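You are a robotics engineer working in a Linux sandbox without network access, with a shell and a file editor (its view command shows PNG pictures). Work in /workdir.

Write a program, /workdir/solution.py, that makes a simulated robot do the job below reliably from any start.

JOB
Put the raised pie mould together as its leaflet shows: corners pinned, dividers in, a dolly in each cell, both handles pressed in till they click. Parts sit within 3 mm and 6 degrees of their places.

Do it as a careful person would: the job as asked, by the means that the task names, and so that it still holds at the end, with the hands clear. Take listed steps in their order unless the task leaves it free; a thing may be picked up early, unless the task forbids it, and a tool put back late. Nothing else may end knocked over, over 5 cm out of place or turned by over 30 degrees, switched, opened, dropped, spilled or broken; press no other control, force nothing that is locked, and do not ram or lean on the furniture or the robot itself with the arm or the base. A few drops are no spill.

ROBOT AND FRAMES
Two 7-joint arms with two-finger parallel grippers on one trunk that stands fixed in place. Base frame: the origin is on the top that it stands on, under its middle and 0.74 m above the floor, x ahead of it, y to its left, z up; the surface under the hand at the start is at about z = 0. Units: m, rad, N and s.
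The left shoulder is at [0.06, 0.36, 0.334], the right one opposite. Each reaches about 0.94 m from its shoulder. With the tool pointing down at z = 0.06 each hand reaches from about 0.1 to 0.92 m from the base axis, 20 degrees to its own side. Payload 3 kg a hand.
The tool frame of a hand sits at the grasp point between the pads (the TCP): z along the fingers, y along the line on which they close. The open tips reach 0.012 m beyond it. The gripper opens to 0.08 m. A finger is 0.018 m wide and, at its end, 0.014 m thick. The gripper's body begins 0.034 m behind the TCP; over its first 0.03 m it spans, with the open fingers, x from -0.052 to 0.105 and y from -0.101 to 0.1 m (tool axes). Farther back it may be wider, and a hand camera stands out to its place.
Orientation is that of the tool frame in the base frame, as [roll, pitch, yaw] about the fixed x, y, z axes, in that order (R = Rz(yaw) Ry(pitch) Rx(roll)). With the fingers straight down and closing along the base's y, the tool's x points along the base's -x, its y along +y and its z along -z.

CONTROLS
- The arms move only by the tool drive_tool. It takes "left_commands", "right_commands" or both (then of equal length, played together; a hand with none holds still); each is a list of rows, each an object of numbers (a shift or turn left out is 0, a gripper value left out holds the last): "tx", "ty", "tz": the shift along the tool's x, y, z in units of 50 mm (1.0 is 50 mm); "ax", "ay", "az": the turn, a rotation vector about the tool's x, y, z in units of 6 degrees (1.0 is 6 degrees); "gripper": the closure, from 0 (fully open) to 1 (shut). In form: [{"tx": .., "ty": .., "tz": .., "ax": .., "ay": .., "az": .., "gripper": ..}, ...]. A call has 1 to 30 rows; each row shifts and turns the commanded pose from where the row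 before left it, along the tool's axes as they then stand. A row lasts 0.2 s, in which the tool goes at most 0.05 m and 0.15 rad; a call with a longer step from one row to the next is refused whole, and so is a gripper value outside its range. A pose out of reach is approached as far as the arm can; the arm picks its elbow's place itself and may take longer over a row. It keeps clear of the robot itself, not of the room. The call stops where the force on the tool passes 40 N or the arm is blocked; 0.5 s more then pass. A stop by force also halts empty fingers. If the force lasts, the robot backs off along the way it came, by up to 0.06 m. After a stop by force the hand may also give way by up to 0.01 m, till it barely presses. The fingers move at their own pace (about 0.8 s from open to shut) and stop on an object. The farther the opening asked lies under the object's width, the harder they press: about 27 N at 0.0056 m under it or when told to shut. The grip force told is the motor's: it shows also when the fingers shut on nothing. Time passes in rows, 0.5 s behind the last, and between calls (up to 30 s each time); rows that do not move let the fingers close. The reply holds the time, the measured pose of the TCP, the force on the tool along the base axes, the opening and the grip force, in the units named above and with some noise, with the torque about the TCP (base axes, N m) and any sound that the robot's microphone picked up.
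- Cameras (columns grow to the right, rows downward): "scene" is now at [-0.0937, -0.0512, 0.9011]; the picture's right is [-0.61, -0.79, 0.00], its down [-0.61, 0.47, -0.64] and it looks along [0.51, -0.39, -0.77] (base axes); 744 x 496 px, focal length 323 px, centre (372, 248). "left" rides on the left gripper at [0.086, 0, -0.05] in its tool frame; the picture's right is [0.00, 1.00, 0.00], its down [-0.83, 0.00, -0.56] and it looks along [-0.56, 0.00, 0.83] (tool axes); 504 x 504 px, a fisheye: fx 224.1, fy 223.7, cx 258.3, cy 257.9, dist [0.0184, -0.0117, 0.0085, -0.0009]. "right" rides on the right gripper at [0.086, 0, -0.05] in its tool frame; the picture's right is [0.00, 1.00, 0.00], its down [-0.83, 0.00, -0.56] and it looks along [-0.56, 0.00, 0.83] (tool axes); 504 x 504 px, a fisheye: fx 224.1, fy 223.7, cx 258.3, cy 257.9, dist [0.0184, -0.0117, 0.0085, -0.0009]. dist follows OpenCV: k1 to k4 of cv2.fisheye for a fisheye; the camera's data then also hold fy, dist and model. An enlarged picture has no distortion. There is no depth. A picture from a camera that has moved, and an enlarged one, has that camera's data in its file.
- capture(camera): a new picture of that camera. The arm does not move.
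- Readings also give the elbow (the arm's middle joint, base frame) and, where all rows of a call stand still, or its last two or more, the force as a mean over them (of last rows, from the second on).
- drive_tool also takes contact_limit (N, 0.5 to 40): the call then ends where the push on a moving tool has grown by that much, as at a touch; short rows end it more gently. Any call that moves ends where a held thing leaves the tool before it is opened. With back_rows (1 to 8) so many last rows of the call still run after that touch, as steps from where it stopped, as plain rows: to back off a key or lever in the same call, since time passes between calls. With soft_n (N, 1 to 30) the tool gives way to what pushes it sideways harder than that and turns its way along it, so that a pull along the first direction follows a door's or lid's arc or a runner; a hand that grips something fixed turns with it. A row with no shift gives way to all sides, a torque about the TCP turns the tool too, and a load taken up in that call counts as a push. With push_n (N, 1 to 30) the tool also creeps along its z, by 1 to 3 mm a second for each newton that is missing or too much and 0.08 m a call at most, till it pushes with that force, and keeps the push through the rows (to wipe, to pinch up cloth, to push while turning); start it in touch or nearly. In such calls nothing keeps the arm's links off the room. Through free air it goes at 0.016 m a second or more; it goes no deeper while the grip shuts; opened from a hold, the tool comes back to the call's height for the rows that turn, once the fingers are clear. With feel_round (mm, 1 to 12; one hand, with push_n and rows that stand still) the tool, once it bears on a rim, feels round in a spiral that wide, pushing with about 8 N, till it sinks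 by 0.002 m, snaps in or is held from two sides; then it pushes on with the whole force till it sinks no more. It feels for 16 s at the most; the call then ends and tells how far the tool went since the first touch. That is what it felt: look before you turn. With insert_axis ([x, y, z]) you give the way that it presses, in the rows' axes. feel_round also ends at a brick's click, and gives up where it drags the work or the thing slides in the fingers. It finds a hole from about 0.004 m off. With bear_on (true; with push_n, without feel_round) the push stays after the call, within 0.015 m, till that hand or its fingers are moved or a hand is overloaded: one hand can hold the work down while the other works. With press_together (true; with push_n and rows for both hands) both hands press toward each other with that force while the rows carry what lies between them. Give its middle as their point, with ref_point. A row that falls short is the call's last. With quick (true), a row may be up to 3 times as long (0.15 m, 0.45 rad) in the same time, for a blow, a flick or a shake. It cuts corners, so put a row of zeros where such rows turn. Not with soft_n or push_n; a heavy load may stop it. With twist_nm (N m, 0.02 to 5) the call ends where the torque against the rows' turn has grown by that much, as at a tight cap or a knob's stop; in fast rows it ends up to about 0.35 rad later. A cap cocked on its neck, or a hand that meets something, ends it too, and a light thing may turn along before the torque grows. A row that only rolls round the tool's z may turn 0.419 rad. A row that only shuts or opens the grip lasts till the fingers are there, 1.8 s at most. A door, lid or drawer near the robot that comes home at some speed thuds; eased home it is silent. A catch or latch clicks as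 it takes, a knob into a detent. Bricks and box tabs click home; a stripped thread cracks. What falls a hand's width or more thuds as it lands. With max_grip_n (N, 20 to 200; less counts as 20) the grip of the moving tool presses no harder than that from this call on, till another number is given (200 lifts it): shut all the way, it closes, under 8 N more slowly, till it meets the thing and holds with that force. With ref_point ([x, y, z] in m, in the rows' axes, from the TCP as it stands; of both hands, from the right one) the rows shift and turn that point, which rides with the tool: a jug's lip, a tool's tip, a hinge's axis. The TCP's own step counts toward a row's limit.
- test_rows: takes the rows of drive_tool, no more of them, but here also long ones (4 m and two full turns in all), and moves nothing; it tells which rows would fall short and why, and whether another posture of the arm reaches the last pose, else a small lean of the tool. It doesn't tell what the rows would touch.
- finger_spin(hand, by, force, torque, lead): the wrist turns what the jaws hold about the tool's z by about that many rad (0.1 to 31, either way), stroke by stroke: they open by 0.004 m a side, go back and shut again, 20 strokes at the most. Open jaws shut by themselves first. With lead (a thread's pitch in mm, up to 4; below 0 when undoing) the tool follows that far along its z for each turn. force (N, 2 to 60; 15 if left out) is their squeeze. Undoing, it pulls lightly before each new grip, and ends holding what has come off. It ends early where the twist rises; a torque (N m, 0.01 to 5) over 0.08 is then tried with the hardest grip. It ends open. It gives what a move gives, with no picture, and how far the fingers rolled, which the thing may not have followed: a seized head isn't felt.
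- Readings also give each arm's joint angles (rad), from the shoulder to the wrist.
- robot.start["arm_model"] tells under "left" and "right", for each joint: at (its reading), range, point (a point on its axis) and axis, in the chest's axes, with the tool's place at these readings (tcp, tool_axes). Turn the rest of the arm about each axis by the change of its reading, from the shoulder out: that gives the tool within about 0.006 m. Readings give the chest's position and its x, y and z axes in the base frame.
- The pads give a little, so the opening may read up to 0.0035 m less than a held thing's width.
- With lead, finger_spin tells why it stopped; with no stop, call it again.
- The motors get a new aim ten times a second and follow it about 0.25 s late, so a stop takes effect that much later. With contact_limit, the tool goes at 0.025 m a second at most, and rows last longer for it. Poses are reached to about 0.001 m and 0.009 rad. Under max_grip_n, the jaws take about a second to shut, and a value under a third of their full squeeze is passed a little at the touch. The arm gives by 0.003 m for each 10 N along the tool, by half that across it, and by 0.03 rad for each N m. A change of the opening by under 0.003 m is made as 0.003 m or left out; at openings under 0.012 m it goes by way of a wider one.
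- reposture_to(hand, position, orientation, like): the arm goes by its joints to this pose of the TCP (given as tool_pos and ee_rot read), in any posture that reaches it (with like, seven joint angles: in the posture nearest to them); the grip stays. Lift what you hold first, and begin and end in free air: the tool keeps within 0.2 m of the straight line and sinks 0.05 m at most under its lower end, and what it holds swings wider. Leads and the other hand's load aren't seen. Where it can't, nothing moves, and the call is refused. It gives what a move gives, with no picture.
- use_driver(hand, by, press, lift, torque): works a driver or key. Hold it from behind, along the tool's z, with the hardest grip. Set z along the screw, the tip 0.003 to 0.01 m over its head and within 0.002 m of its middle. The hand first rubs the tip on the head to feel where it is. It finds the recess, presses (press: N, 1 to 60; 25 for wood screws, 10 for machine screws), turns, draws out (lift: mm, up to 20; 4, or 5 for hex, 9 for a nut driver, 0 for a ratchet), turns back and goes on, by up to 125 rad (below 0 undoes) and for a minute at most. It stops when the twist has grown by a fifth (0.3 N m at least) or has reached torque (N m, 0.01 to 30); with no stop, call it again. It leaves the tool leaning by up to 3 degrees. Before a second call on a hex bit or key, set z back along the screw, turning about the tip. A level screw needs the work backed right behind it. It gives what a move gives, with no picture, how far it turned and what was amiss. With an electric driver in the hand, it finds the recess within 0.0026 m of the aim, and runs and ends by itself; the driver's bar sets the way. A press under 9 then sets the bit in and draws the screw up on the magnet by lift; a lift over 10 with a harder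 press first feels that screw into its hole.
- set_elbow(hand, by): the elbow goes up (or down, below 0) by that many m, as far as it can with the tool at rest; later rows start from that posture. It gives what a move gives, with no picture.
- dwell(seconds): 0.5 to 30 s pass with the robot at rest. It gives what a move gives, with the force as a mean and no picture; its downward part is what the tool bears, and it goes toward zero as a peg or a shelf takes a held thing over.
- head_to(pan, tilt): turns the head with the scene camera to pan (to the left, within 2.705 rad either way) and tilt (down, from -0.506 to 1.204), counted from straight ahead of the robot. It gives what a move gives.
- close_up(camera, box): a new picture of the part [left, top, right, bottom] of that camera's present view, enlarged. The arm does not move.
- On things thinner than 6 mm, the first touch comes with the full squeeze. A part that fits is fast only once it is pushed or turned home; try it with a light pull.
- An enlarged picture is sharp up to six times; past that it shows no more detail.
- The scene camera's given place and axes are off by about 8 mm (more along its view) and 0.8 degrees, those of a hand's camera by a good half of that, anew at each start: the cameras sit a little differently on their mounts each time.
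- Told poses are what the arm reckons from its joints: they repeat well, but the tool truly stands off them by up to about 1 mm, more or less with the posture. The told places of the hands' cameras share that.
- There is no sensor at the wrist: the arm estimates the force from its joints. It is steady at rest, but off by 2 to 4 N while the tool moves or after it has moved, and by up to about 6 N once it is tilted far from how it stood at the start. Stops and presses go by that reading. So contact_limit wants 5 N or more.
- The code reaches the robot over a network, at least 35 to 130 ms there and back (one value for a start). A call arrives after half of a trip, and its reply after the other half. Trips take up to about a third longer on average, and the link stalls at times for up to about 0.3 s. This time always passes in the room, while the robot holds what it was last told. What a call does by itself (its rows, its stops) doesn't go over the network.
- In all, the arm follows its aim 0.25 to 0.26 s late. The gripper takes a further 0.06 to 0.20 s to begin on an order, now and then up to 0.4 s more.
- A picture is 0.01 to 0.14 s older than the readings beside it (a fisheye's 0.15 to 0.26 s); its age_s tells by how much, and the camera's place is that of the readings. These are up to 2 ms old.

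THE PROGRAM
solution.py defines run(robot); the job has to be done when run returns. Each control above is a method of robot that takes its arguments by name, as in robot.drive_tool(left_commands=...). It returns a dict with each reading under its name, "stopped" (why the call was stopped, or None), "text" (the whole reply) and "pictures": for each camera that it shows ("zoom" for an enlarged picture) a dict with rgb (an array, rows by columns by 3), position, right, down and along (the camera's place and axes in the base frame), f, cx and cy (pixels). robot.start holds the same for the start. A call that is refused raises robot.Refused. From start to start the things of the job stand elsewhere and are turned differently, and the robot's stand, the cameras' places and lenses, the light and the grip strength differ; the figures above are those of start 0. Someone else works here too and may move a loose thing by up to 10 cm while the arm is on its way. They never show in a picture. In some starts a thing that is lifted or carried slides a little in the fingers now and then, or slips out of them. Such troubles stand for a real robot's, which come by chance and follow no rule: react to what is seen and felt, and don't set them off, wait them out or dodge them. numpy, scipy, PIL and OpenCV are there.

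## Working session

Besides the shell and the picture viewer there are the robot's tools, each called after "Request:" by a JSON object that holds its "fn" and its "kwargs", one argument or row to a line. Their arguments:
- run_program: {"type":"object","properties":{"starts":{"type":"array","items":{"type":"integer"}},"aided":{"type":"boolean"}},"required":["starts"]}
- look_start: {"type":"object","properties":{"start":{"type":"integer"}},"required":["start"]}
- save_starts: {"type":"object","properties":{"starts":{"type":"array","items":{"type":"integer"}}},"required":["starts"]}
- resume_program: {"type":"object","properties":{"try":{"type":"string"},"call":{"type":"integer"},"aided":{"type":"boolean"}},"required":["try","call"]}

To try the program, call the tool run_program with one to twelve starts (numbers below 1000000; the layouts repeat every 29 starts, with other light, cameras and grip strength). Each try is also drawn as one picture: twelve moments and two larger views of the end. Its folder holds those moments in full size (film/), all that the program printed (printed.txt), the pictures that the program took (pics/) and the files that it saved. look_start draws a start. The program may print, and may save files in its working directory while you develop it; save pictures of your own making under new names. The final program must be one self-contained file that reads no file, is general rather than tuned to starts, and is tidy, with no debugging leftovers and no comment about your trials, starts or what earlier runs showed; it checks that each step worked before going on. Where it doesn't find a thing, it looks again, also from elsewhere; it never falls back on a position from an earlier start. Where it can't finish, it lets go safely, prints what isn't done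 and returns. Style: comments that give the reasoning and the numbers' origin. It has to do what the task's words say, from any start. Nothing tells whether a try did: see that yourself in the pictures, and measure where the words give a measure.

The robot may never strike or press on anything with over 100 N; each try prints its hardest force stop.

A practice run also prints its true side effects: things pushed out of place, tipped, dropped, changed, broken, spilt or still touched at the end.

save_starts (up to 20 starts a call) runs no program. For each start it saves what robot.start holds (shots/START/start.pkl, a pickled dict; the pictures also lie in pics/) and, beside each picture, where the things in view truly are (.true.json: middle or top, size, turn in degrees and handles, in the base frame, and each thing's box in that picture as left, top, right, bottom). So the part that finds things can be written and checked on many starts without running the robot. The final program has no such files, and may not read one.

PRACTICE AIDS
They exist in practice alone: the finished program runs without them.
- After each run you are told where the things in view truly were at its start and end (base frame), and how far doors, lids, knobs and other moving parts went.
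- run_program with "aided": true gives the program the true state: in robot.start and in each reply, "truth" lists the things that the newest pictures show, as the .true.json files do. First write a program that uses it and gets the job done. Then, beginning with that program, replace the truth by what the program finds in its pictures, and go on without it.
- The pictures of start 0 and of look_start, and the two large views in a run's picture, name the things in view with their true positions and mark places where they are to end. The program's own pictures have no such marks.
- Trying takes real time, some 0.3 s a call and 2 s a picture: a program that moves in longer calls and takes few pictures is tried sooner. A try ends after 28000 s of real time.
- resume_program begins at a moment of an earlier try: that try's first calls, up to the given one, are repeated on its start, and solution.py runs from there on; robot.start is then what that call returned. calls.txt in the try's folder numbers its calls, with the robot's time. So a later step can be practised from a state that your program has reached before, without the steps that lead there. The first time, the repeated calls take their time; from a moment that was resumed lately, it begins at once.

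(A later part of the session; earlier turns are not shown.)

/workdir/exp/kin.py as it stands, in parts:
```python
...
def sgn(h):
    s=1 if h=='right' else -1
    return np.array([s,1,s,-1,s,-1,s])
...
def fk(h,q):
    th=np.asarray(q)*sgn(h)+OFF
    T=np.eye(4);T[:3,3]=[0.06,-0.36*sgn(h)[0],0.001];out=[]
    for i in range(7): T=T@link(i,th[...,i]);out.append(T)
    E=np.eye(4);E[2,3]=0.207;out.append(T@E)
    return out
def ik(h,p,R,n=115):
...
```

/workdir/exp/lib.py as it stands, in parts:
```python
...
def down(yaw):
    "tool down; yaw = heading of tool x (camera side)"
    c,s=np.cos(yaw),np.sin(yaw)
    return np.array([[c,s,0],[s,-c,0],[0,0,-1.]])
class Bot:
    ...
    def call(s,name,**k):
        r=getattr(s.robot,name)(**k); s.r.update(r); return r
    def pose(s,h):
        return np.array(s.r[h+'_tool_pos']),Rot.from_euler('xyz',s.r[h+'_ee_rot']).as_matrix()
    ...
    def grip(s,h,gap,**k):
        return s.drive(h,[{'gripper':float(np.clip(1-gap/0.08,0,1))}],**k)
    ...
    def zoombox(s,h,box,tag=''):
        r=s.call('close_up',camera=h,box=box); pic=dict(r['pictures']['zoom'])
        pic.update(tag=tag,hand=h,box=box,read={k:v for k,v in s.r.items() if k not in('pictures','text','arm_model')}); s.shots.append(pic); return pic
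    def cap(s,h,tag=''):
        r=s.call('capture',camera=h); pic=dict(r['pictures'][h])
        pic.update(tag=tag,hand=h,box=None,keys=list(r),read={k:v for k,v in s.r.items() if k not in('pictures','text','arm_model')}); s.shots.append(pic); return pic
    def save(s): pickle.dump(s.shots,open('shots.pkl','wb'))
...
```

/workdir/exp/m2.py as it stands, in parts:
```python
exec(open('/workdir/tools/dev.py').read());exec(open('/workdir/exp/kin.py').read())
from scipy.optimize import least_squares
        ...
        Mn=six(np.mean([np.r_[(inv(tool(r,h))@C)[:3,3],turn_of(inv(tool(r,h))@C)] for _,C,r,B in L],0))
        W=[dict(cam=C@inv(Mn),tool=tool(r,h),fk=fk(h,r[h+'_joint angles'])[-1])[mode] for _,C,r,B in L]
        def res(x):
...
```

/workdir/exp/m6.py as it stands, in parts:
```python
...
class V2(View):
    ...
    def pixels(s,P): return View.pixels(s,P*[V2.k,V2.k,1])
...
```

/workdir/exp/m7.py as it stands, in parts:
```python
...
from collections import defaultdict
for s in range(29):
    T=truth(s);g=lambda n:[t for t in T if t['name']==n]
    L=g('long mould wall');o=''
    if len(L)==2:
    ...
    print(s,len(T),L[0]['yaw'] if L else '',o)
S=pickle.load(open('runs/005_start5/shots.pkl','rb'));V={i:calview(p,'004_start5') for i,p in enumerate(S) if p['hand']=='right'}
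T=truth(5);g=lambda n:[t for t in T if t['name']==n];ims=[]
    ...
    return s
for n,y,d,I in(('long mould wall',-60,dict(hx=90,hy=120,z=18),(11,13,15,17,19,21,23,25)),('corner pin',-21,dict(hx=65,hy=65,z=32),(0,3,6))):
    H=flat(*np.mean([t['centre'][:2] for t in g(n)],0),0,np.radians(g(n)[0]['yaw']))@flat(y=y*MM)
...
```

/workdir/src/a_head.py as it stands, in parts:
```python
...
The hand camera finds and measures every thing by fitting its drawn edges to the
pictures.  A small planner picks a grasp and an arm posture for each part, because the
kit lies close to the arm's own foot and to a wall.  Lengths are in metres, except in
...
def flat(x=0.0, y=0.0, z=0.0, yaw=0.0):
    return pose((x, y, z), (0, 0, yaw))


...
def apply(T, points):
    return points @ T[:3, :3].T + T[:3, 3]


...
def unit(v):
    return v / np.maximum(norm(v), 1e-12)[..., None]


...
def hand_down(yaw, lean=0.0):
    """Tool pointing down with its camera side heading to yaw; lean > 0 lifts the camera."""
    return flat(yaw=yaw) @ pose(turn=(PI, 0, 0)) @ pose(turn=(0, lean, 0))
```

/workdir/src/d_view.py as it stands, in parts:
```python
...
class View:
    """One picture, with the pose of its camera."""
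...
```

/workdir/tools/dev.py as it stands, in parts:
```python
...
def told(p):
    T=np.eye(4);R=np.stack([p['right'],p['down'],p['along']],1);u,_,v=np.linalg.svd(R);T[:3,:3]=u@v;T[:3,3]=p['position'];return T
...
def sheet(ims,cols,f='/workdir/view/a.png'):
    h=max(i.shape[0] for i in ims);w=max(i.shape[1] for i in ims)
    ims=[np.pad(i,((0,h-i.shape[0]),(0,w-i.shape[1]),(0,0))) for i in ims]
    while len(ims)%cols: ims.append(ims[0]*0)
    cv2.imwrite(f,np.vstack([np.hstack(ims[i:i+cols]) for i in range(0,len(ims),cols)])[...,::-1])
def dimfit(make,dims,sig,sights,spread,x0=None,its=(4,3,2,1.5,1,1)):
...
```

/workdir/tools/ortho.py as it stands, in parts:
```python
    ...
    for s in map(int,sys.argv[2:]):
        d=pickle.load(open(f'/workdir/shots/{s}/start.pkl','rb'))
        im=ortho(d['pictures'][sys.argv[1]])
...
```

View /workdir/view/a.png

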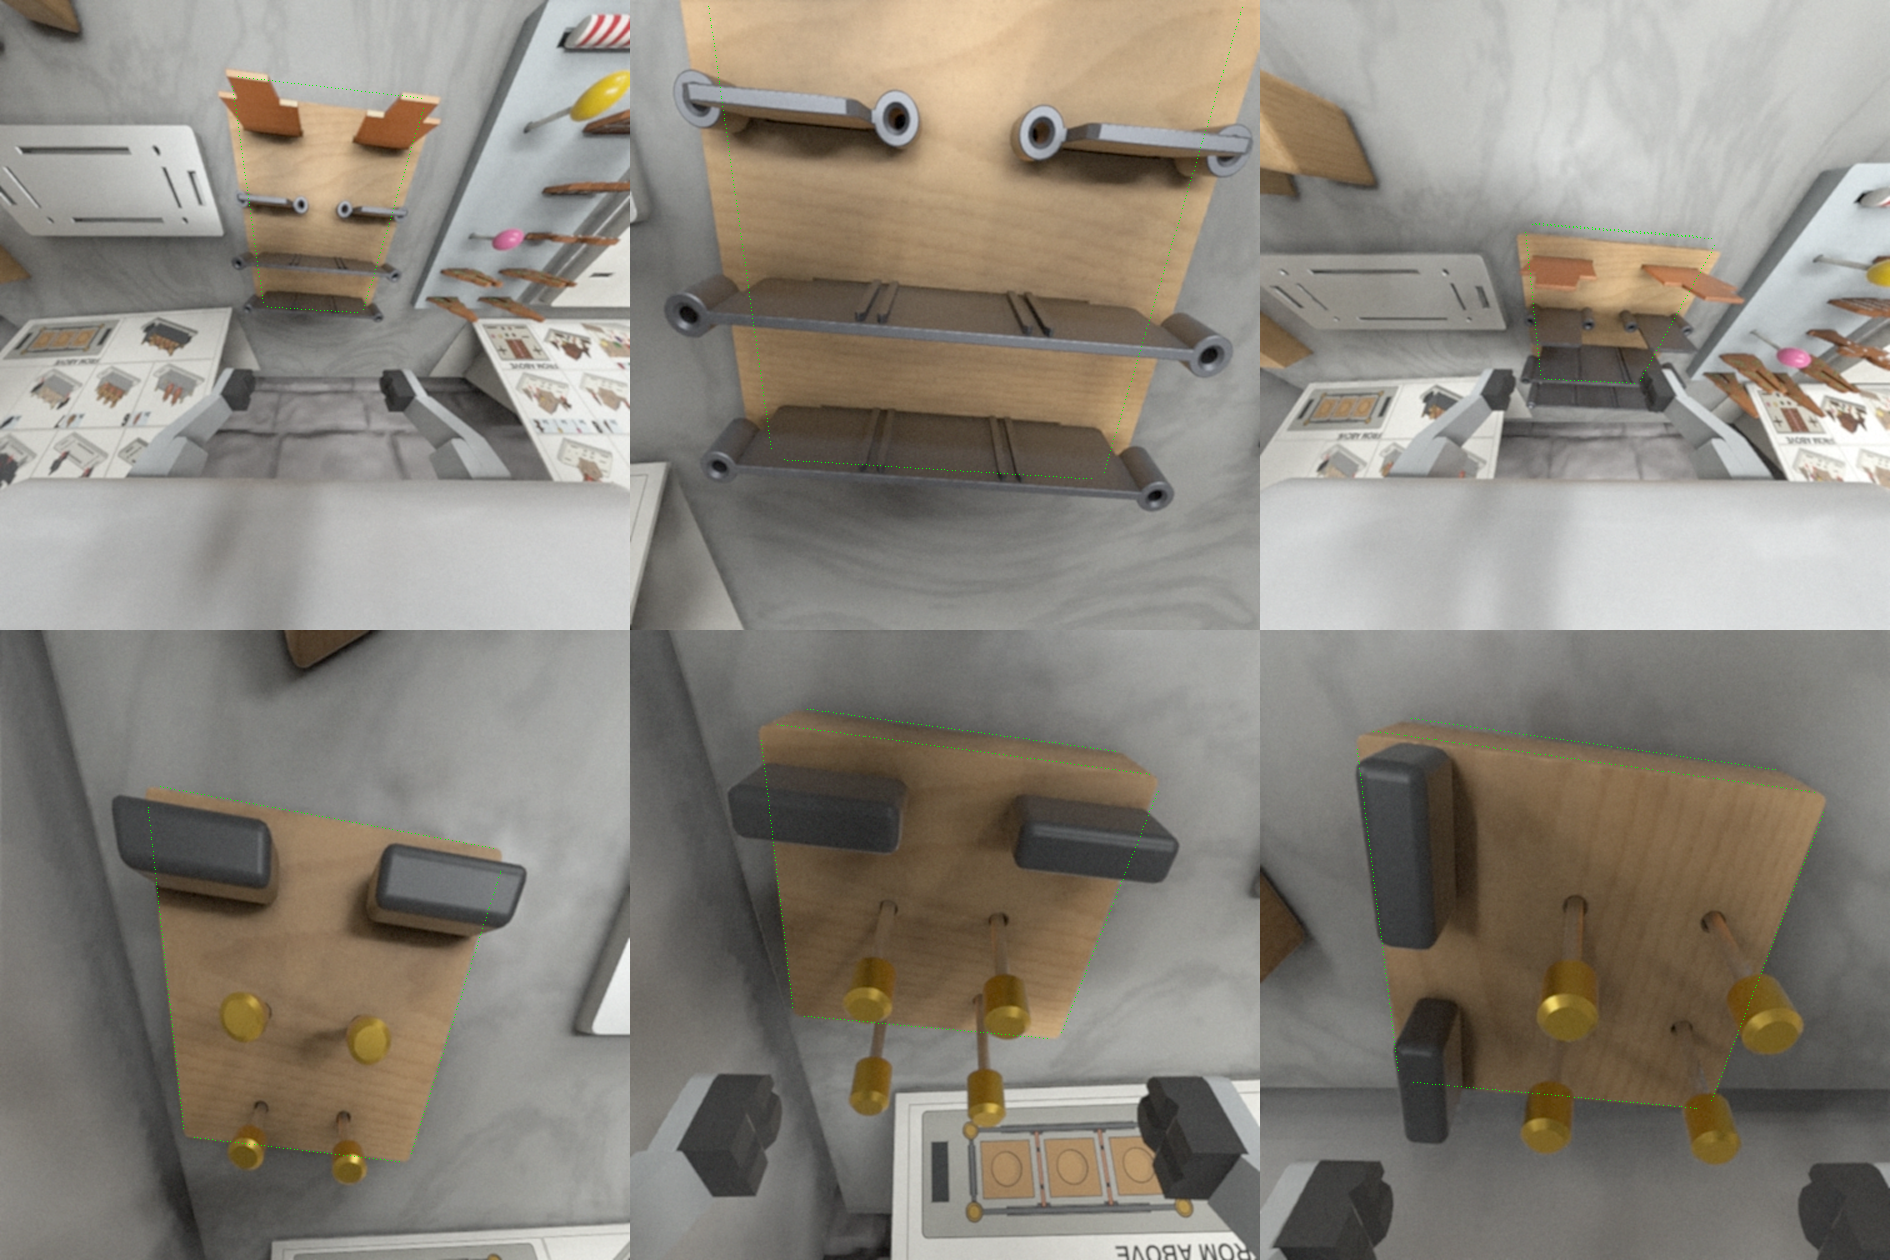

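```bash
cd /workdir && cat > exp/m8.py <<'E'
src=open('/workdir/exp/m7.py').read();exec(src[:src.index('for s in range(29)')]);exec(src[src.index('S=pickle'):src.index('for n,y,d,I')]);exec(open('exp/kin.py').read())
H=flat(*np.mean([t['centre'][:2] for t in g('long mould wall')],0),0,np.radians(-94.4))@flat(y=-.060)
d,x=dimfit(board,dict(hx=98,hy=104,z=18),dict(hx=3,hy=3,z=1),[(V[i],lambda x,i=i:inv(V[i].camera)@H@flat(x[0],x[1],0,x[2]),[]) for i in(11,13,15,17,18,19,20,21,22,23,25)],[.0005,.0003,.003],its=(8,8,6,4,3,2,1.5,1));print(x)
LINKS=[(0,(0,0,.05),(0,0,.1),.078),(0,(-.08,.04,.03),(-.08,-.04,.03),.075),
(1,(0,0,-.18),(0,0,-.12),.06),(1,(0,0,-.12),(0,-.08,0),.06),(2,(0,0,.08),(0,0,0),.06),(2,(0,0,.08),(0,-.12,0),.06),(2,(0,-.12,0),(0,-.22,0),.06),
(3,(0,0,-.08),(.0825,.06,0),.058),(4,(0,0,0),(0,0,.06),.058),(4,(0,0,.06),(-.0825,.08,0),.058),(5,(0,0,-.29),(0,0,-.22),.058),(5,(0,.04,-.18),(0,.04,-.18),.055),(5,(0,.075,-.14),(0,.09,-.05),.042),(5,(0,.075,0),(0,.01,0),.055),
(6,(0,0,0),(.088,0,0),.052),(7,(0,0,-.015),(0,0,.09),.05)]
for s in(5,22,8,17):
    d=pickle.load(open(f'shots/{s}/start.pkl','rb'));p=d['pictures']['scene'];v=View(p,told(p));m=np.zeros(v.rgb.shape[:2],np.uint8)
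    for h in('left','right'):
        F=[flat(.06,-.36*sgn(h)[0])]+fk(h,d[h+'_joint angles'])
        for k,a,b,r in LINKS:
            for t in np.linspace(0,1,5):
                c=apply(inv(v.camera)@F[k],np.array(a)*(1-t)+np.array(b)*t);uv=v.pixels(c+r*unit(RNG.normal(size=(300,3))))
                if c[2]>r+.02: cv2.fillConvexPoly(m,cv2.convexHull(uv.astype(np.int32)),1)
    im=v.rgb.copy();im[(cv2.dilate(m,None)-m)>0]=(255,0,0);ims.append(im)
sheet(ims,2)
E
python3 exp/m8.py
```

```text
support 0.61 rms 0.48 hx=99.49(0.02) hy=104.56(0.02) z=18.46(0.03)
[ 0.     0.    -0.001]
```

View /workdir/view/a.png

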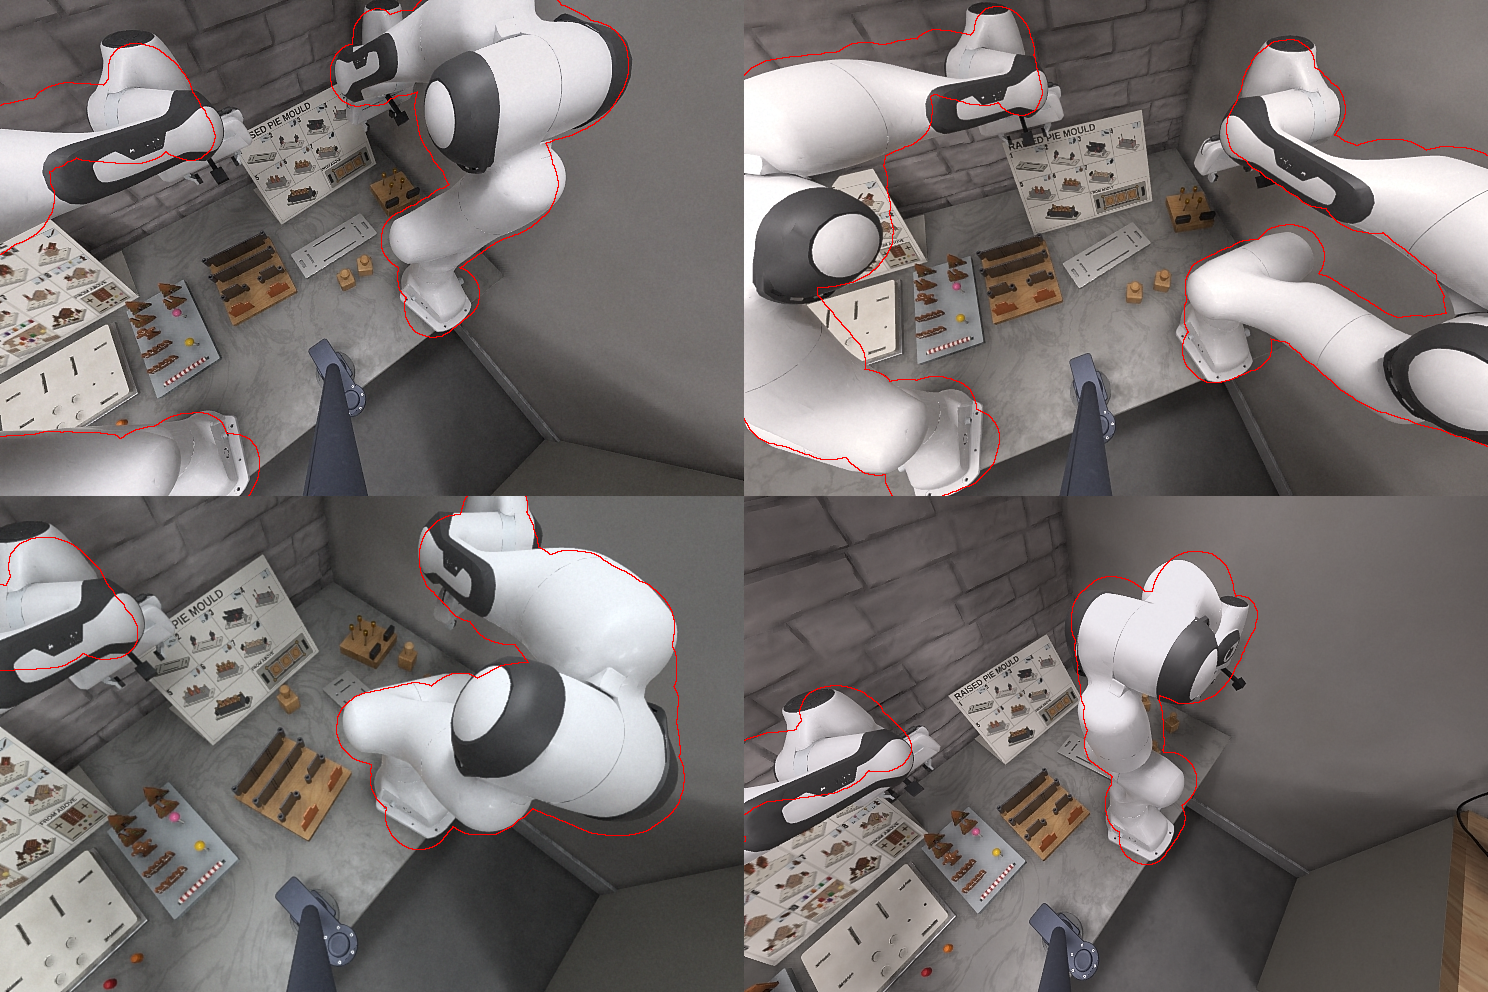

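```bash
cd /workdir && cat > exp/s0.py <<'E'
exec(open('/workdir/tools/dev.py').read());exec(open('exp/kin.py').read())
for p,yaw in(((.42,-.42,.34),PI),((.42,-.18,.34),PI),((.42,.08,.34),PI),((.42,-.60,.34),PI)):
    T=flat(*p)@hand_down(yaw,.3);Q=ik('right',T[:3,3],T[:3,:3],600);Q=Q[abs(Q[:,0])<1.5];q=Q[abs(Q[:,2]).argmin()];print(q,apply(T,np.array([.086,0,-.05])))
print(fk('left',[-.6,-.6,0,2.5,0,1.24,0])[-1][:3,3])
E
python3 exp/s0.py
cat > exp/e5.py <<'E'
def run(robot):
    b=Bot(robot)
    def go(h,q):
        T=fk(h,q)[-1]
        r=b.call('reposture_to',hand=h,position=T[:3,3].tolist(),orientation=Rot.from_matrix(T[:3,:3]).as_euler('xyz').tolist(),like=list(map(float,q)))
        if r['stopped'] or abs(b.q(h)-q).max()>.03: print('off',h,r['stopped'],b.q(h)-q)
    q=b.q('left');go('left',np.r_[q[0],-.3,0,2.1,0,1.3,q[6]]);go('left',np.array([-.6,-.6,0,2.5,0,1.24,0]))
    b.grip('right',.04)
    far=b.pose('right')[0][1]<-.62
    for k,y in enumerate([-.42,-.18,.08]+[-.42,-.6]*int(far)):
        R=down(np.pi)@Rot.from_rotvec([0,.3,0]).as_matrix();Q=ik('right',np.array([.42,y,.34]),R,600);Q=Q[abs(Q[:,0])<1.5]
        go('right',Q[abs(Q[:,2]).argmin()])
        if k==0: b.zoombox('right',[130,310,390,440],'fingers')
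        if k!=3: b.cap('right','survey')
    b.shots[0]['start']={k:v for k,v in robot.start.items() if k!='pictures'};b.shots[0]['cam0']={k:v for k,v in robot.start['pictures']['right'].items() if k!='rgb'}
    b.save()
E
cat exp/lib.py <(echo) exp/kin.py <(echo) exp/e5.py > solution.py; python3 -c "
import pickle
S=pickle.load(open('runs/007_start22/shots.pkl','rb'));print([S[i]['box'] for i in(16,18,20,39)])"
```

```text
[-0.147 -0.378  0.004  2.404 -0.042  1.413 -0.131] [ 0.353 -0.42   0.413]
[ 0.391 -0.276  0.016  2.312  0.123  1.384  0.366] [ 0.353 -0.18   0.413]
[ 0.821  0.179 -0.008  1.792  0.222  1.385  0.748] [0.353 0.08  0.413]
[-0.536 -0.195  0.011  2.232 -0.149  1.368 -0.475] [ 0.353 -0.6    0.413]
[0.364 0.568 0.388]
[[82, 300, 434, 440], [130, 300, 386, 440], [178, 300, 338, 440], [130, 300, 386, 440]]
```

Request:
{"fn": "run_program", "kwargs": {
  "starts": [29,30,31,32,33]
}}

```text
start 29: the program ran to its end; ended at 18 s after 13 calls; force stops 0; side effects: none; picture: runs/008_start29/film.png
truly, at the start (base frame, m): mould base middle [0.377, -0.489, 0.007], turned -89.0 degrees; long mould wall middle [0.344, -0.222, 0.044], turned -85.0 degrees; short mould wall middle [0.279, -0.172, 0.044], turned -85.0 degrees; copper divider middle [0.22, -0.177, 0.048], turned -85.0 degrees; long mould wall middle [0.404, -0.216, 0.044], turned -85.0 degrees; short mould wall middle [0.29, -0.283, 0.044], turned -85.0 degrees; copper divider middle [0.23, -0.289, 0.048], turned -85.0 degrees; corner pin middle [0.414, -0.726, 0.048], turned -127.0 degrees; corner pin middle [0.388, -0.76, 0.048], turned -127.0 degrees; corner pin middle [0.452, -0.753, 0.048], turned -127.0 degrees; corner pin middle [0.425, -0.787, 0.048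], turned -127.0 degrees; pie dolly middle [0.102, -0.633, 0.045], turned 110.0 degrees; pie dolly middle [0.202, -0.64, 0.045], turned -52.0 degrees; pie dolly middle [0.152, -0.485, 0.045], turned -137.0 degrees; mould handle middle [0.39, -0.683, 0.043], turned -37.0 degrees; mould handle middle [0.341, -0.749, 0.043], turned -37.0 degrees
truly, at the end (base frame, m): mould base middle [0.377, -0.489, 0.007], turned -89.0 degrees; long mould wall middle [0.344, -0.222, 0.044], turned -85.0 degrees; short mould wall middle [0.279, -0.172, 0.044], turned -85.0 degrees; copper divider middle [0.22, -0.177, 0.048], turned -85.0 degrees; long mould wall middle [0.404, -0.216, 0.044], turned -85.0 degrees; short mould wall middle [0.29, -0.283, 0.044], turned -85.0 degrees; copper divider middle [0.23, -0.289, 0.048], turned -85.0 degrees; corner pin middle [0.414, -0.726, 0.048], turned -127.0 degrees; corner pin middle [0.388, -0.76, 0.048], turned -127.0 degrees; corner pin middle [0.452, -0.753, 0.048], turned -127.0 degrees; corner pin middle [0.425, -0.787, 0.048], turned -127.0 degrees; pie dolly middle [0.102, -0.633, 0.045], turned 110.0 degrees; pie dolly middle [0.202, -0.64, 0.045], turned -52.0 degrees; pie dolly middle [0.152, -0.485, 0.045], turned -137.0 degrees; mould handle middle [0.39, -0.683, 0.043], turned -37.0 degrees; mould handle middle [0.341, -0.749, 0.043], turned -37.0 degrees
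off left None [-0.051  0.002  0.044 -0.002  0.014  0.004 -0.009]
off right None [-0.0436  0.0011  0.0461  0.0003 -0.0085 -0.0032  0.006 ]

start 30: the program ran to its end; ended at 13 s after 10 calls; force stops 0; side effects: none; picture: runs/008_start30/film.png
truly, at the start (base frame, m): mould base middle [0.355, -0.305, 0.007], turned -56.0 degrees; long mould wall middle [0.308, -0.034, 0.044], turned -84.0 degrees; short mould wall middle [0.242, 0.015, 0.044], turned -84.0 degrees; copper divider middle [0.182, 0.009, 0.048], turned -84.0 degrees; long mould wall middle [0.367, -0.028, 0.044], turned -84.0 degrees; short mould wall middle [0.254, -0.096, 0.044], turned -84.0 degrees; copper divider middle [0.194, -0.103, 0.048], turned -84.0 degrees; corner pin middle [0.413, -0.517, 0.048], turned -97.0 degrees; corner pin middle [0.406, -0.56, 0.048], turned -97.0 degrees; corner pin middle [0.459, -0.522, 0.048], turned -97.0 degrees; corner pin middle [0.452, -0.565, 0.048], turned -97.0 degrees; pie dolly middle [0.162, -0.477, 0.045], turned -51.0 degrees; pie dolly middle [0.183, -0.216, 0.045], turned -91.0 degrees; pie dolly middle [0.28, -0.498, 0.045], turned -155.0 degrees; mould handle middle [0.37, -0.492, 0.043], turned -7.0 degrees; mould handle middle [0.36, -0.573, 0.043], turned -7.0 degrees
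truly, at the end (base frame, m): mould base middle [0.355, -0.305, 0.007], turned -56.0 degrees; long mould wall middle [0.308, -0.034, 0.044], turned -84.0 degrees; short mould wall middle [0.242, 0.015, 0.044], turned -84.0 degrees; copper divider middle [0.182, 0.009, 0.048], turned -84.0 degrees; long mould wall middle [0.367, -0.028, 0.044], turned -84.0 degrees; short mould wall middle [0.254, -0.096, 0.044], turned -84.0 degrees; copper divider middle [0.194, -0.103, 0.048], turned -84.0 degrees; corner pin middle [0.413, -0.517, 0.048], turned -97.0 degrees; corner pin middle [0.406, -0.56, 0.048], turned -97.0 degrees; corner pin middle [0.459, -0.522, 0.048], turned -97.0 degrees; corner pin middle [0.452, -0.565, 0.048], turned -97.0 degrees; pie dolly middle [0.162, -0.477, 0.045], turned -51.0 degrees; pie dolly middle [0.183, -0.216, 0.045], turned -91.0 degrees; pie dolly middle [0.28, -0.498, 0.045], turned -155.0 degrees; mould handle middle [0.37, -0.492, 0.043], turned -7.0 degrees; mould handle middle [0.36, -0.573, 0.043], turned -7.0 degrees
off right None [-0.0386  0.0011  0.0431  0.0003 -0.0085 -0.0032  0.009 ]

start 31: the program ran to its end; ended at 17 s after 13 calls; force stops 0; side effects: none; picture: runs/008_start31/film.png
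truly, at the start (base frame, m): mould base middle [0.153, -0.625, 0.007], turned -166.0 degrees; long mould wall middle [0.383, -0.135, 0.044], turned -85.0 degrees; short mould wall middle [0.319, -0.084, 0.044], turned -85.0 degrees; copper divider middle [0.259, -0.089, 0.048], turned -85.0 degrees; long mould wall middle [0.443, -0.13, 0.044], turned -85.0 degrees; short mould wall middle [0.328, -0.196, 0.044], turned -85.0 degrees; copper divider middle [0.268, -0.201, 0.048], turned -85.0 degrees; corner pin middle [0.385, -0.641, 0.048], turned -97.0 degrees; corner pin middle [0.379, -0.683, 0.048], turned -97.0 degrees; corner pin middle [0.432, -0.645, 0.048], turned -97.0 degrees; corner pin middle [0.425, -0.689, 0.048], turned -97.0 degrees; pie dolly middle [0.549, -0.694, 0.045], turned -147.0 degrees; pie dolly middle [0.262, -0.419, 0.045], turned -122.0 degrees; pie dolly middle [0.352, -0.449, 0.045], turned 111.0 degrees; mould handle middle [0.343, -0.616, 0.043], turned -7.0 degrees; mould handle middle [0.333, -0.697, 0.043], turned -7.0 degrees
truly, at the end (base frame, m): mould base middle [0.153, -0.625, 0.007], turned -166.0 degrees; long mould wall middle [0.383, -0.135, 0.044], turned -85.0 degrees; short mould wall middle [0.319, -0.084, 0.044], turned -85.0 degrees; copper divider middle [0.259, -0.089, 0.048], turned -85.0 degrees; long mould wall middle [0.443, -0.13, 0.044], turned -85.0 degrees; short mould wall middle [0.328, -0.196, 0.044], turned -85.0 degrees; copper divider middle [0.268, -0.201, 0.048], turned -85.0 degrees; corner pin middle [0.385, -0.641, 0.048], turned -97.0 degrees; corner pin middle [0.379, -0.683, 0.048], turned -97.0 degrees; corner pin middle [0.432, -0.645, 0.048], turned -97.0 degrees; corner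 pin middle [0.425, -0.689, 0.048], turned -97.0 degrees; pie dolly middle [0.549, -0.694, 0.045], turned -147.0 degrees; pie dolly middle [0.262, -0.419, 0.045], turned -122.0 degrees; pie dolly middle [0.352, -0.449, 0.045], turned 111.0 degrees; mould handle middle [0.343, -0.616, 0.043], turned -7.0 degrees; mould handle middle [0.333, -0.697, 0.043], turned -7.0 degrees
off left None [-0.051 -0.002  0.044  0.003  0.014 -0.003 -0.016]

start 32: the program ran to its end; ended at 11 s after 10 calls; force stops 0; side effects: none; picture: runs/008_start32/film.png
truly, at the start (base frame, m): mould base middle [0.328, -0.203, 0.007], turned -90.0 degrees; long mould wall middle [0.419, 0.056, 0.044], turned -95.0 degrees; short mould wall middle [0.364, 0.117, 0.044], turned -95.0 degrees; copper divider middle [0.304, 0.122, 0.048], turned -95.0 degrees; long mould wall middle [0.479, 0.051, 0.044], turned -95.0 degrees; short mould wall middle [0.355, 0.005, 0.044], turned -95.0 degrees; copper divider middle [0.295, 0.01, 0.048], turned -95.0 degrees; corner pin middle [0.399, -0.455, 0.048], turned -104.0 degrees; corner pin middle [0.387, -0.496, 0.048], turned -104.0 degrees; corner pin middle [0.444, -0.465, 0.048], turned -104.0 degrees; corner pin middle [0.432, -0.507, 0.048], turned -104.0 degrees; pie dolly middle [0.225, -0.194, 0.045], turned -104.0 degrees; pie dolly middle [0.458, -0.29, 0.045], turned 165.0 degrees; pie dolly middle [0.22, -0.497, 0.045], turned -42.0 degrees; mould handle middle [0.36, -0.425, 0.043], turned -14.0 degrees; mould handle middle [0.34, -0.504, 0.043], turned -14.0 degrees
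truly, at the end (base frame, m): mould base middle [0.328, -0.203, 0.007], turned -90.0 degrees; long mould wall middle [0.419, 0.056, 0.044], turned -95.0 degrees; short mould wall middle [0.364, 0.117, 0.044], turned -95.0 degrees; copper divider middle [0.304, 0.122, 0.048], turned -95.0 degrees; long mould wall middle [0.479, 0.051, 0.044], turned -95.0 degrees; short mould wall middle [0.355, 0.005, 0.044], turned -95.0 degrees; copper divider middle [0.295, 0.01, 0.048], turned -95.0 degrees; corner pin middle [0.399, -0.455, 0.048], turned -104.0 degrees; corner pin middle [0.387, -0.496, 0.048], turned -104.0 degrees; corner pin middle [0.444, -0.465, 0.048], turned -104.0 degrees; corner pin middle [0.432, -0.507, 0.048], turned -104.0 degrees; pie dolly middle [0.225, -0.194, 0.045], turned -104.0 degrees; pie dolly middle [0.458, -0.29, 0.045], turned 165.0 degrees; pie dolly middle [0.22, -0.497, 0.045], turned -42.0 degrees; mould handle middle [0.36, -0.425, 0.043], turned -14.0 degrees; mould handle middle [0.34, -0.504, 0.043], turned -14.0 degrees
off right None [-0.0406  0.0031  0.0451 -0.0027 -0.0105 -0.0012  0.004 ]

start 33: the program ran to its end; ended at 13 s after 10 calls; force stops 0; side effects: none; picture: runs/008_start33/film.png
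truly, at the start (base frame, m): mould base middle [0.378, -0.201, 0.007], turned -92.0 degrees; long mould wall middle [0.261, 0.079, 0.044], turned -80.0 degrees; short mould wall middle [0.192, 0.124, 0.044], turned -80.0 degrees; copper divider middle [0.133, 0.113, 0.048], turned -80.0 degrees; long mould wall middle [0.32, 0.09, 0.044], turned -80.0 degrees; short mould wall middle [0.212, 0.014, 0.044], turned -80.0 degrees; copper divider middle [0.153, 0.003, 0.048], turned -80.0 degrees; corner pin middle [0.402, -0.405, 0.048], turned -92.0 degrees; corner pin middle [0.4, -0.449, 0.048], turned -92.0 degrees; corner pin middle [0.448, -0.406, 0.048], turned -92.0 degrees; corner pin middle [0.446, -0.449, 0.048], turned -92.0 degrees; pie dolly middle [0.105, -0.142, 0.045], turned -143.0 degrees; pie dolly middle [0.239, -0.141, 0.045], turned 30.0 degrees; pie dolly middle [0.407, -0.535, 0.045], turned 96.0 degrees; mould handle middle [0.358, -0.384, 0.043], turned -2.0 degrees; mould handle middle [0.355, -0.466, 0.043], turned -2.0 degrees
truly, at the end (base frame, m): mould base middle [0.378, -0.201, 0.007], turned -92.0 degrees; long mould wall middle [0.261, 0.079, 0.044], turned -80.0 degrees; short mould wall middle [0.192, 0.124, 0.044], turned -80.0 degrees; copper divider middle [0.133, 0.113, 0.048], turned -80.0 degrees; long mould wall middle [0.32, 0.09, 0.044], turned -80.0 degrees; short mould wall middle [0.212, 0.014, 0.044], turned -80.0 degrees; copper divider middle [0.153, 0.003, 0.048], turned -80.0 degrees; corner pin middle [0.402, -0.405, 0.048], turned -92.0 degrees; corner pin middle [0.4, -0.449, 0.048], turned -92.0 degrees; corner pin middle [0.448, -0.406, 0.048], turned -92.0 degrees; corner pin middle [0.446, -0.449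, 0.048], turned -92.0 degrees; pie dolly middle [0.105, -0.142, 0.045], turned -143.0 degrees; pie dolly middle [0.239, -0.141, 0.045], turned 30.0 degrees; pie dolly middle [0.407, -0.535, 0.045], turned 96.0 degrees; mould handle middle [0.358, -0.384, 0.043], turned -2.0 degrees; mould handle middle [0.355, -0.466, 0.043], turned -2.0 degrees
off right None [-0.0386 -0.0029  0.0411  0.0043 -0.0065 -0.0082  0.004 ]
```

```bash
cd /workdir && cat > exp/s1.py <<'E'
exec(open('/workdir/tools/dev.py').read())
ims=[]
for s in(29,31,32):
    S=pickle.load(open(f'runs/008_start{s}/shots.pkl','rb'));ims+=[p['rgb'] for p in S[-4:]]
sheet([cv2.resize(i,None,fx=.93,fy=.93) for i in ims],4)
E
python3 exp/s1.py
```

```text
(no output)
```

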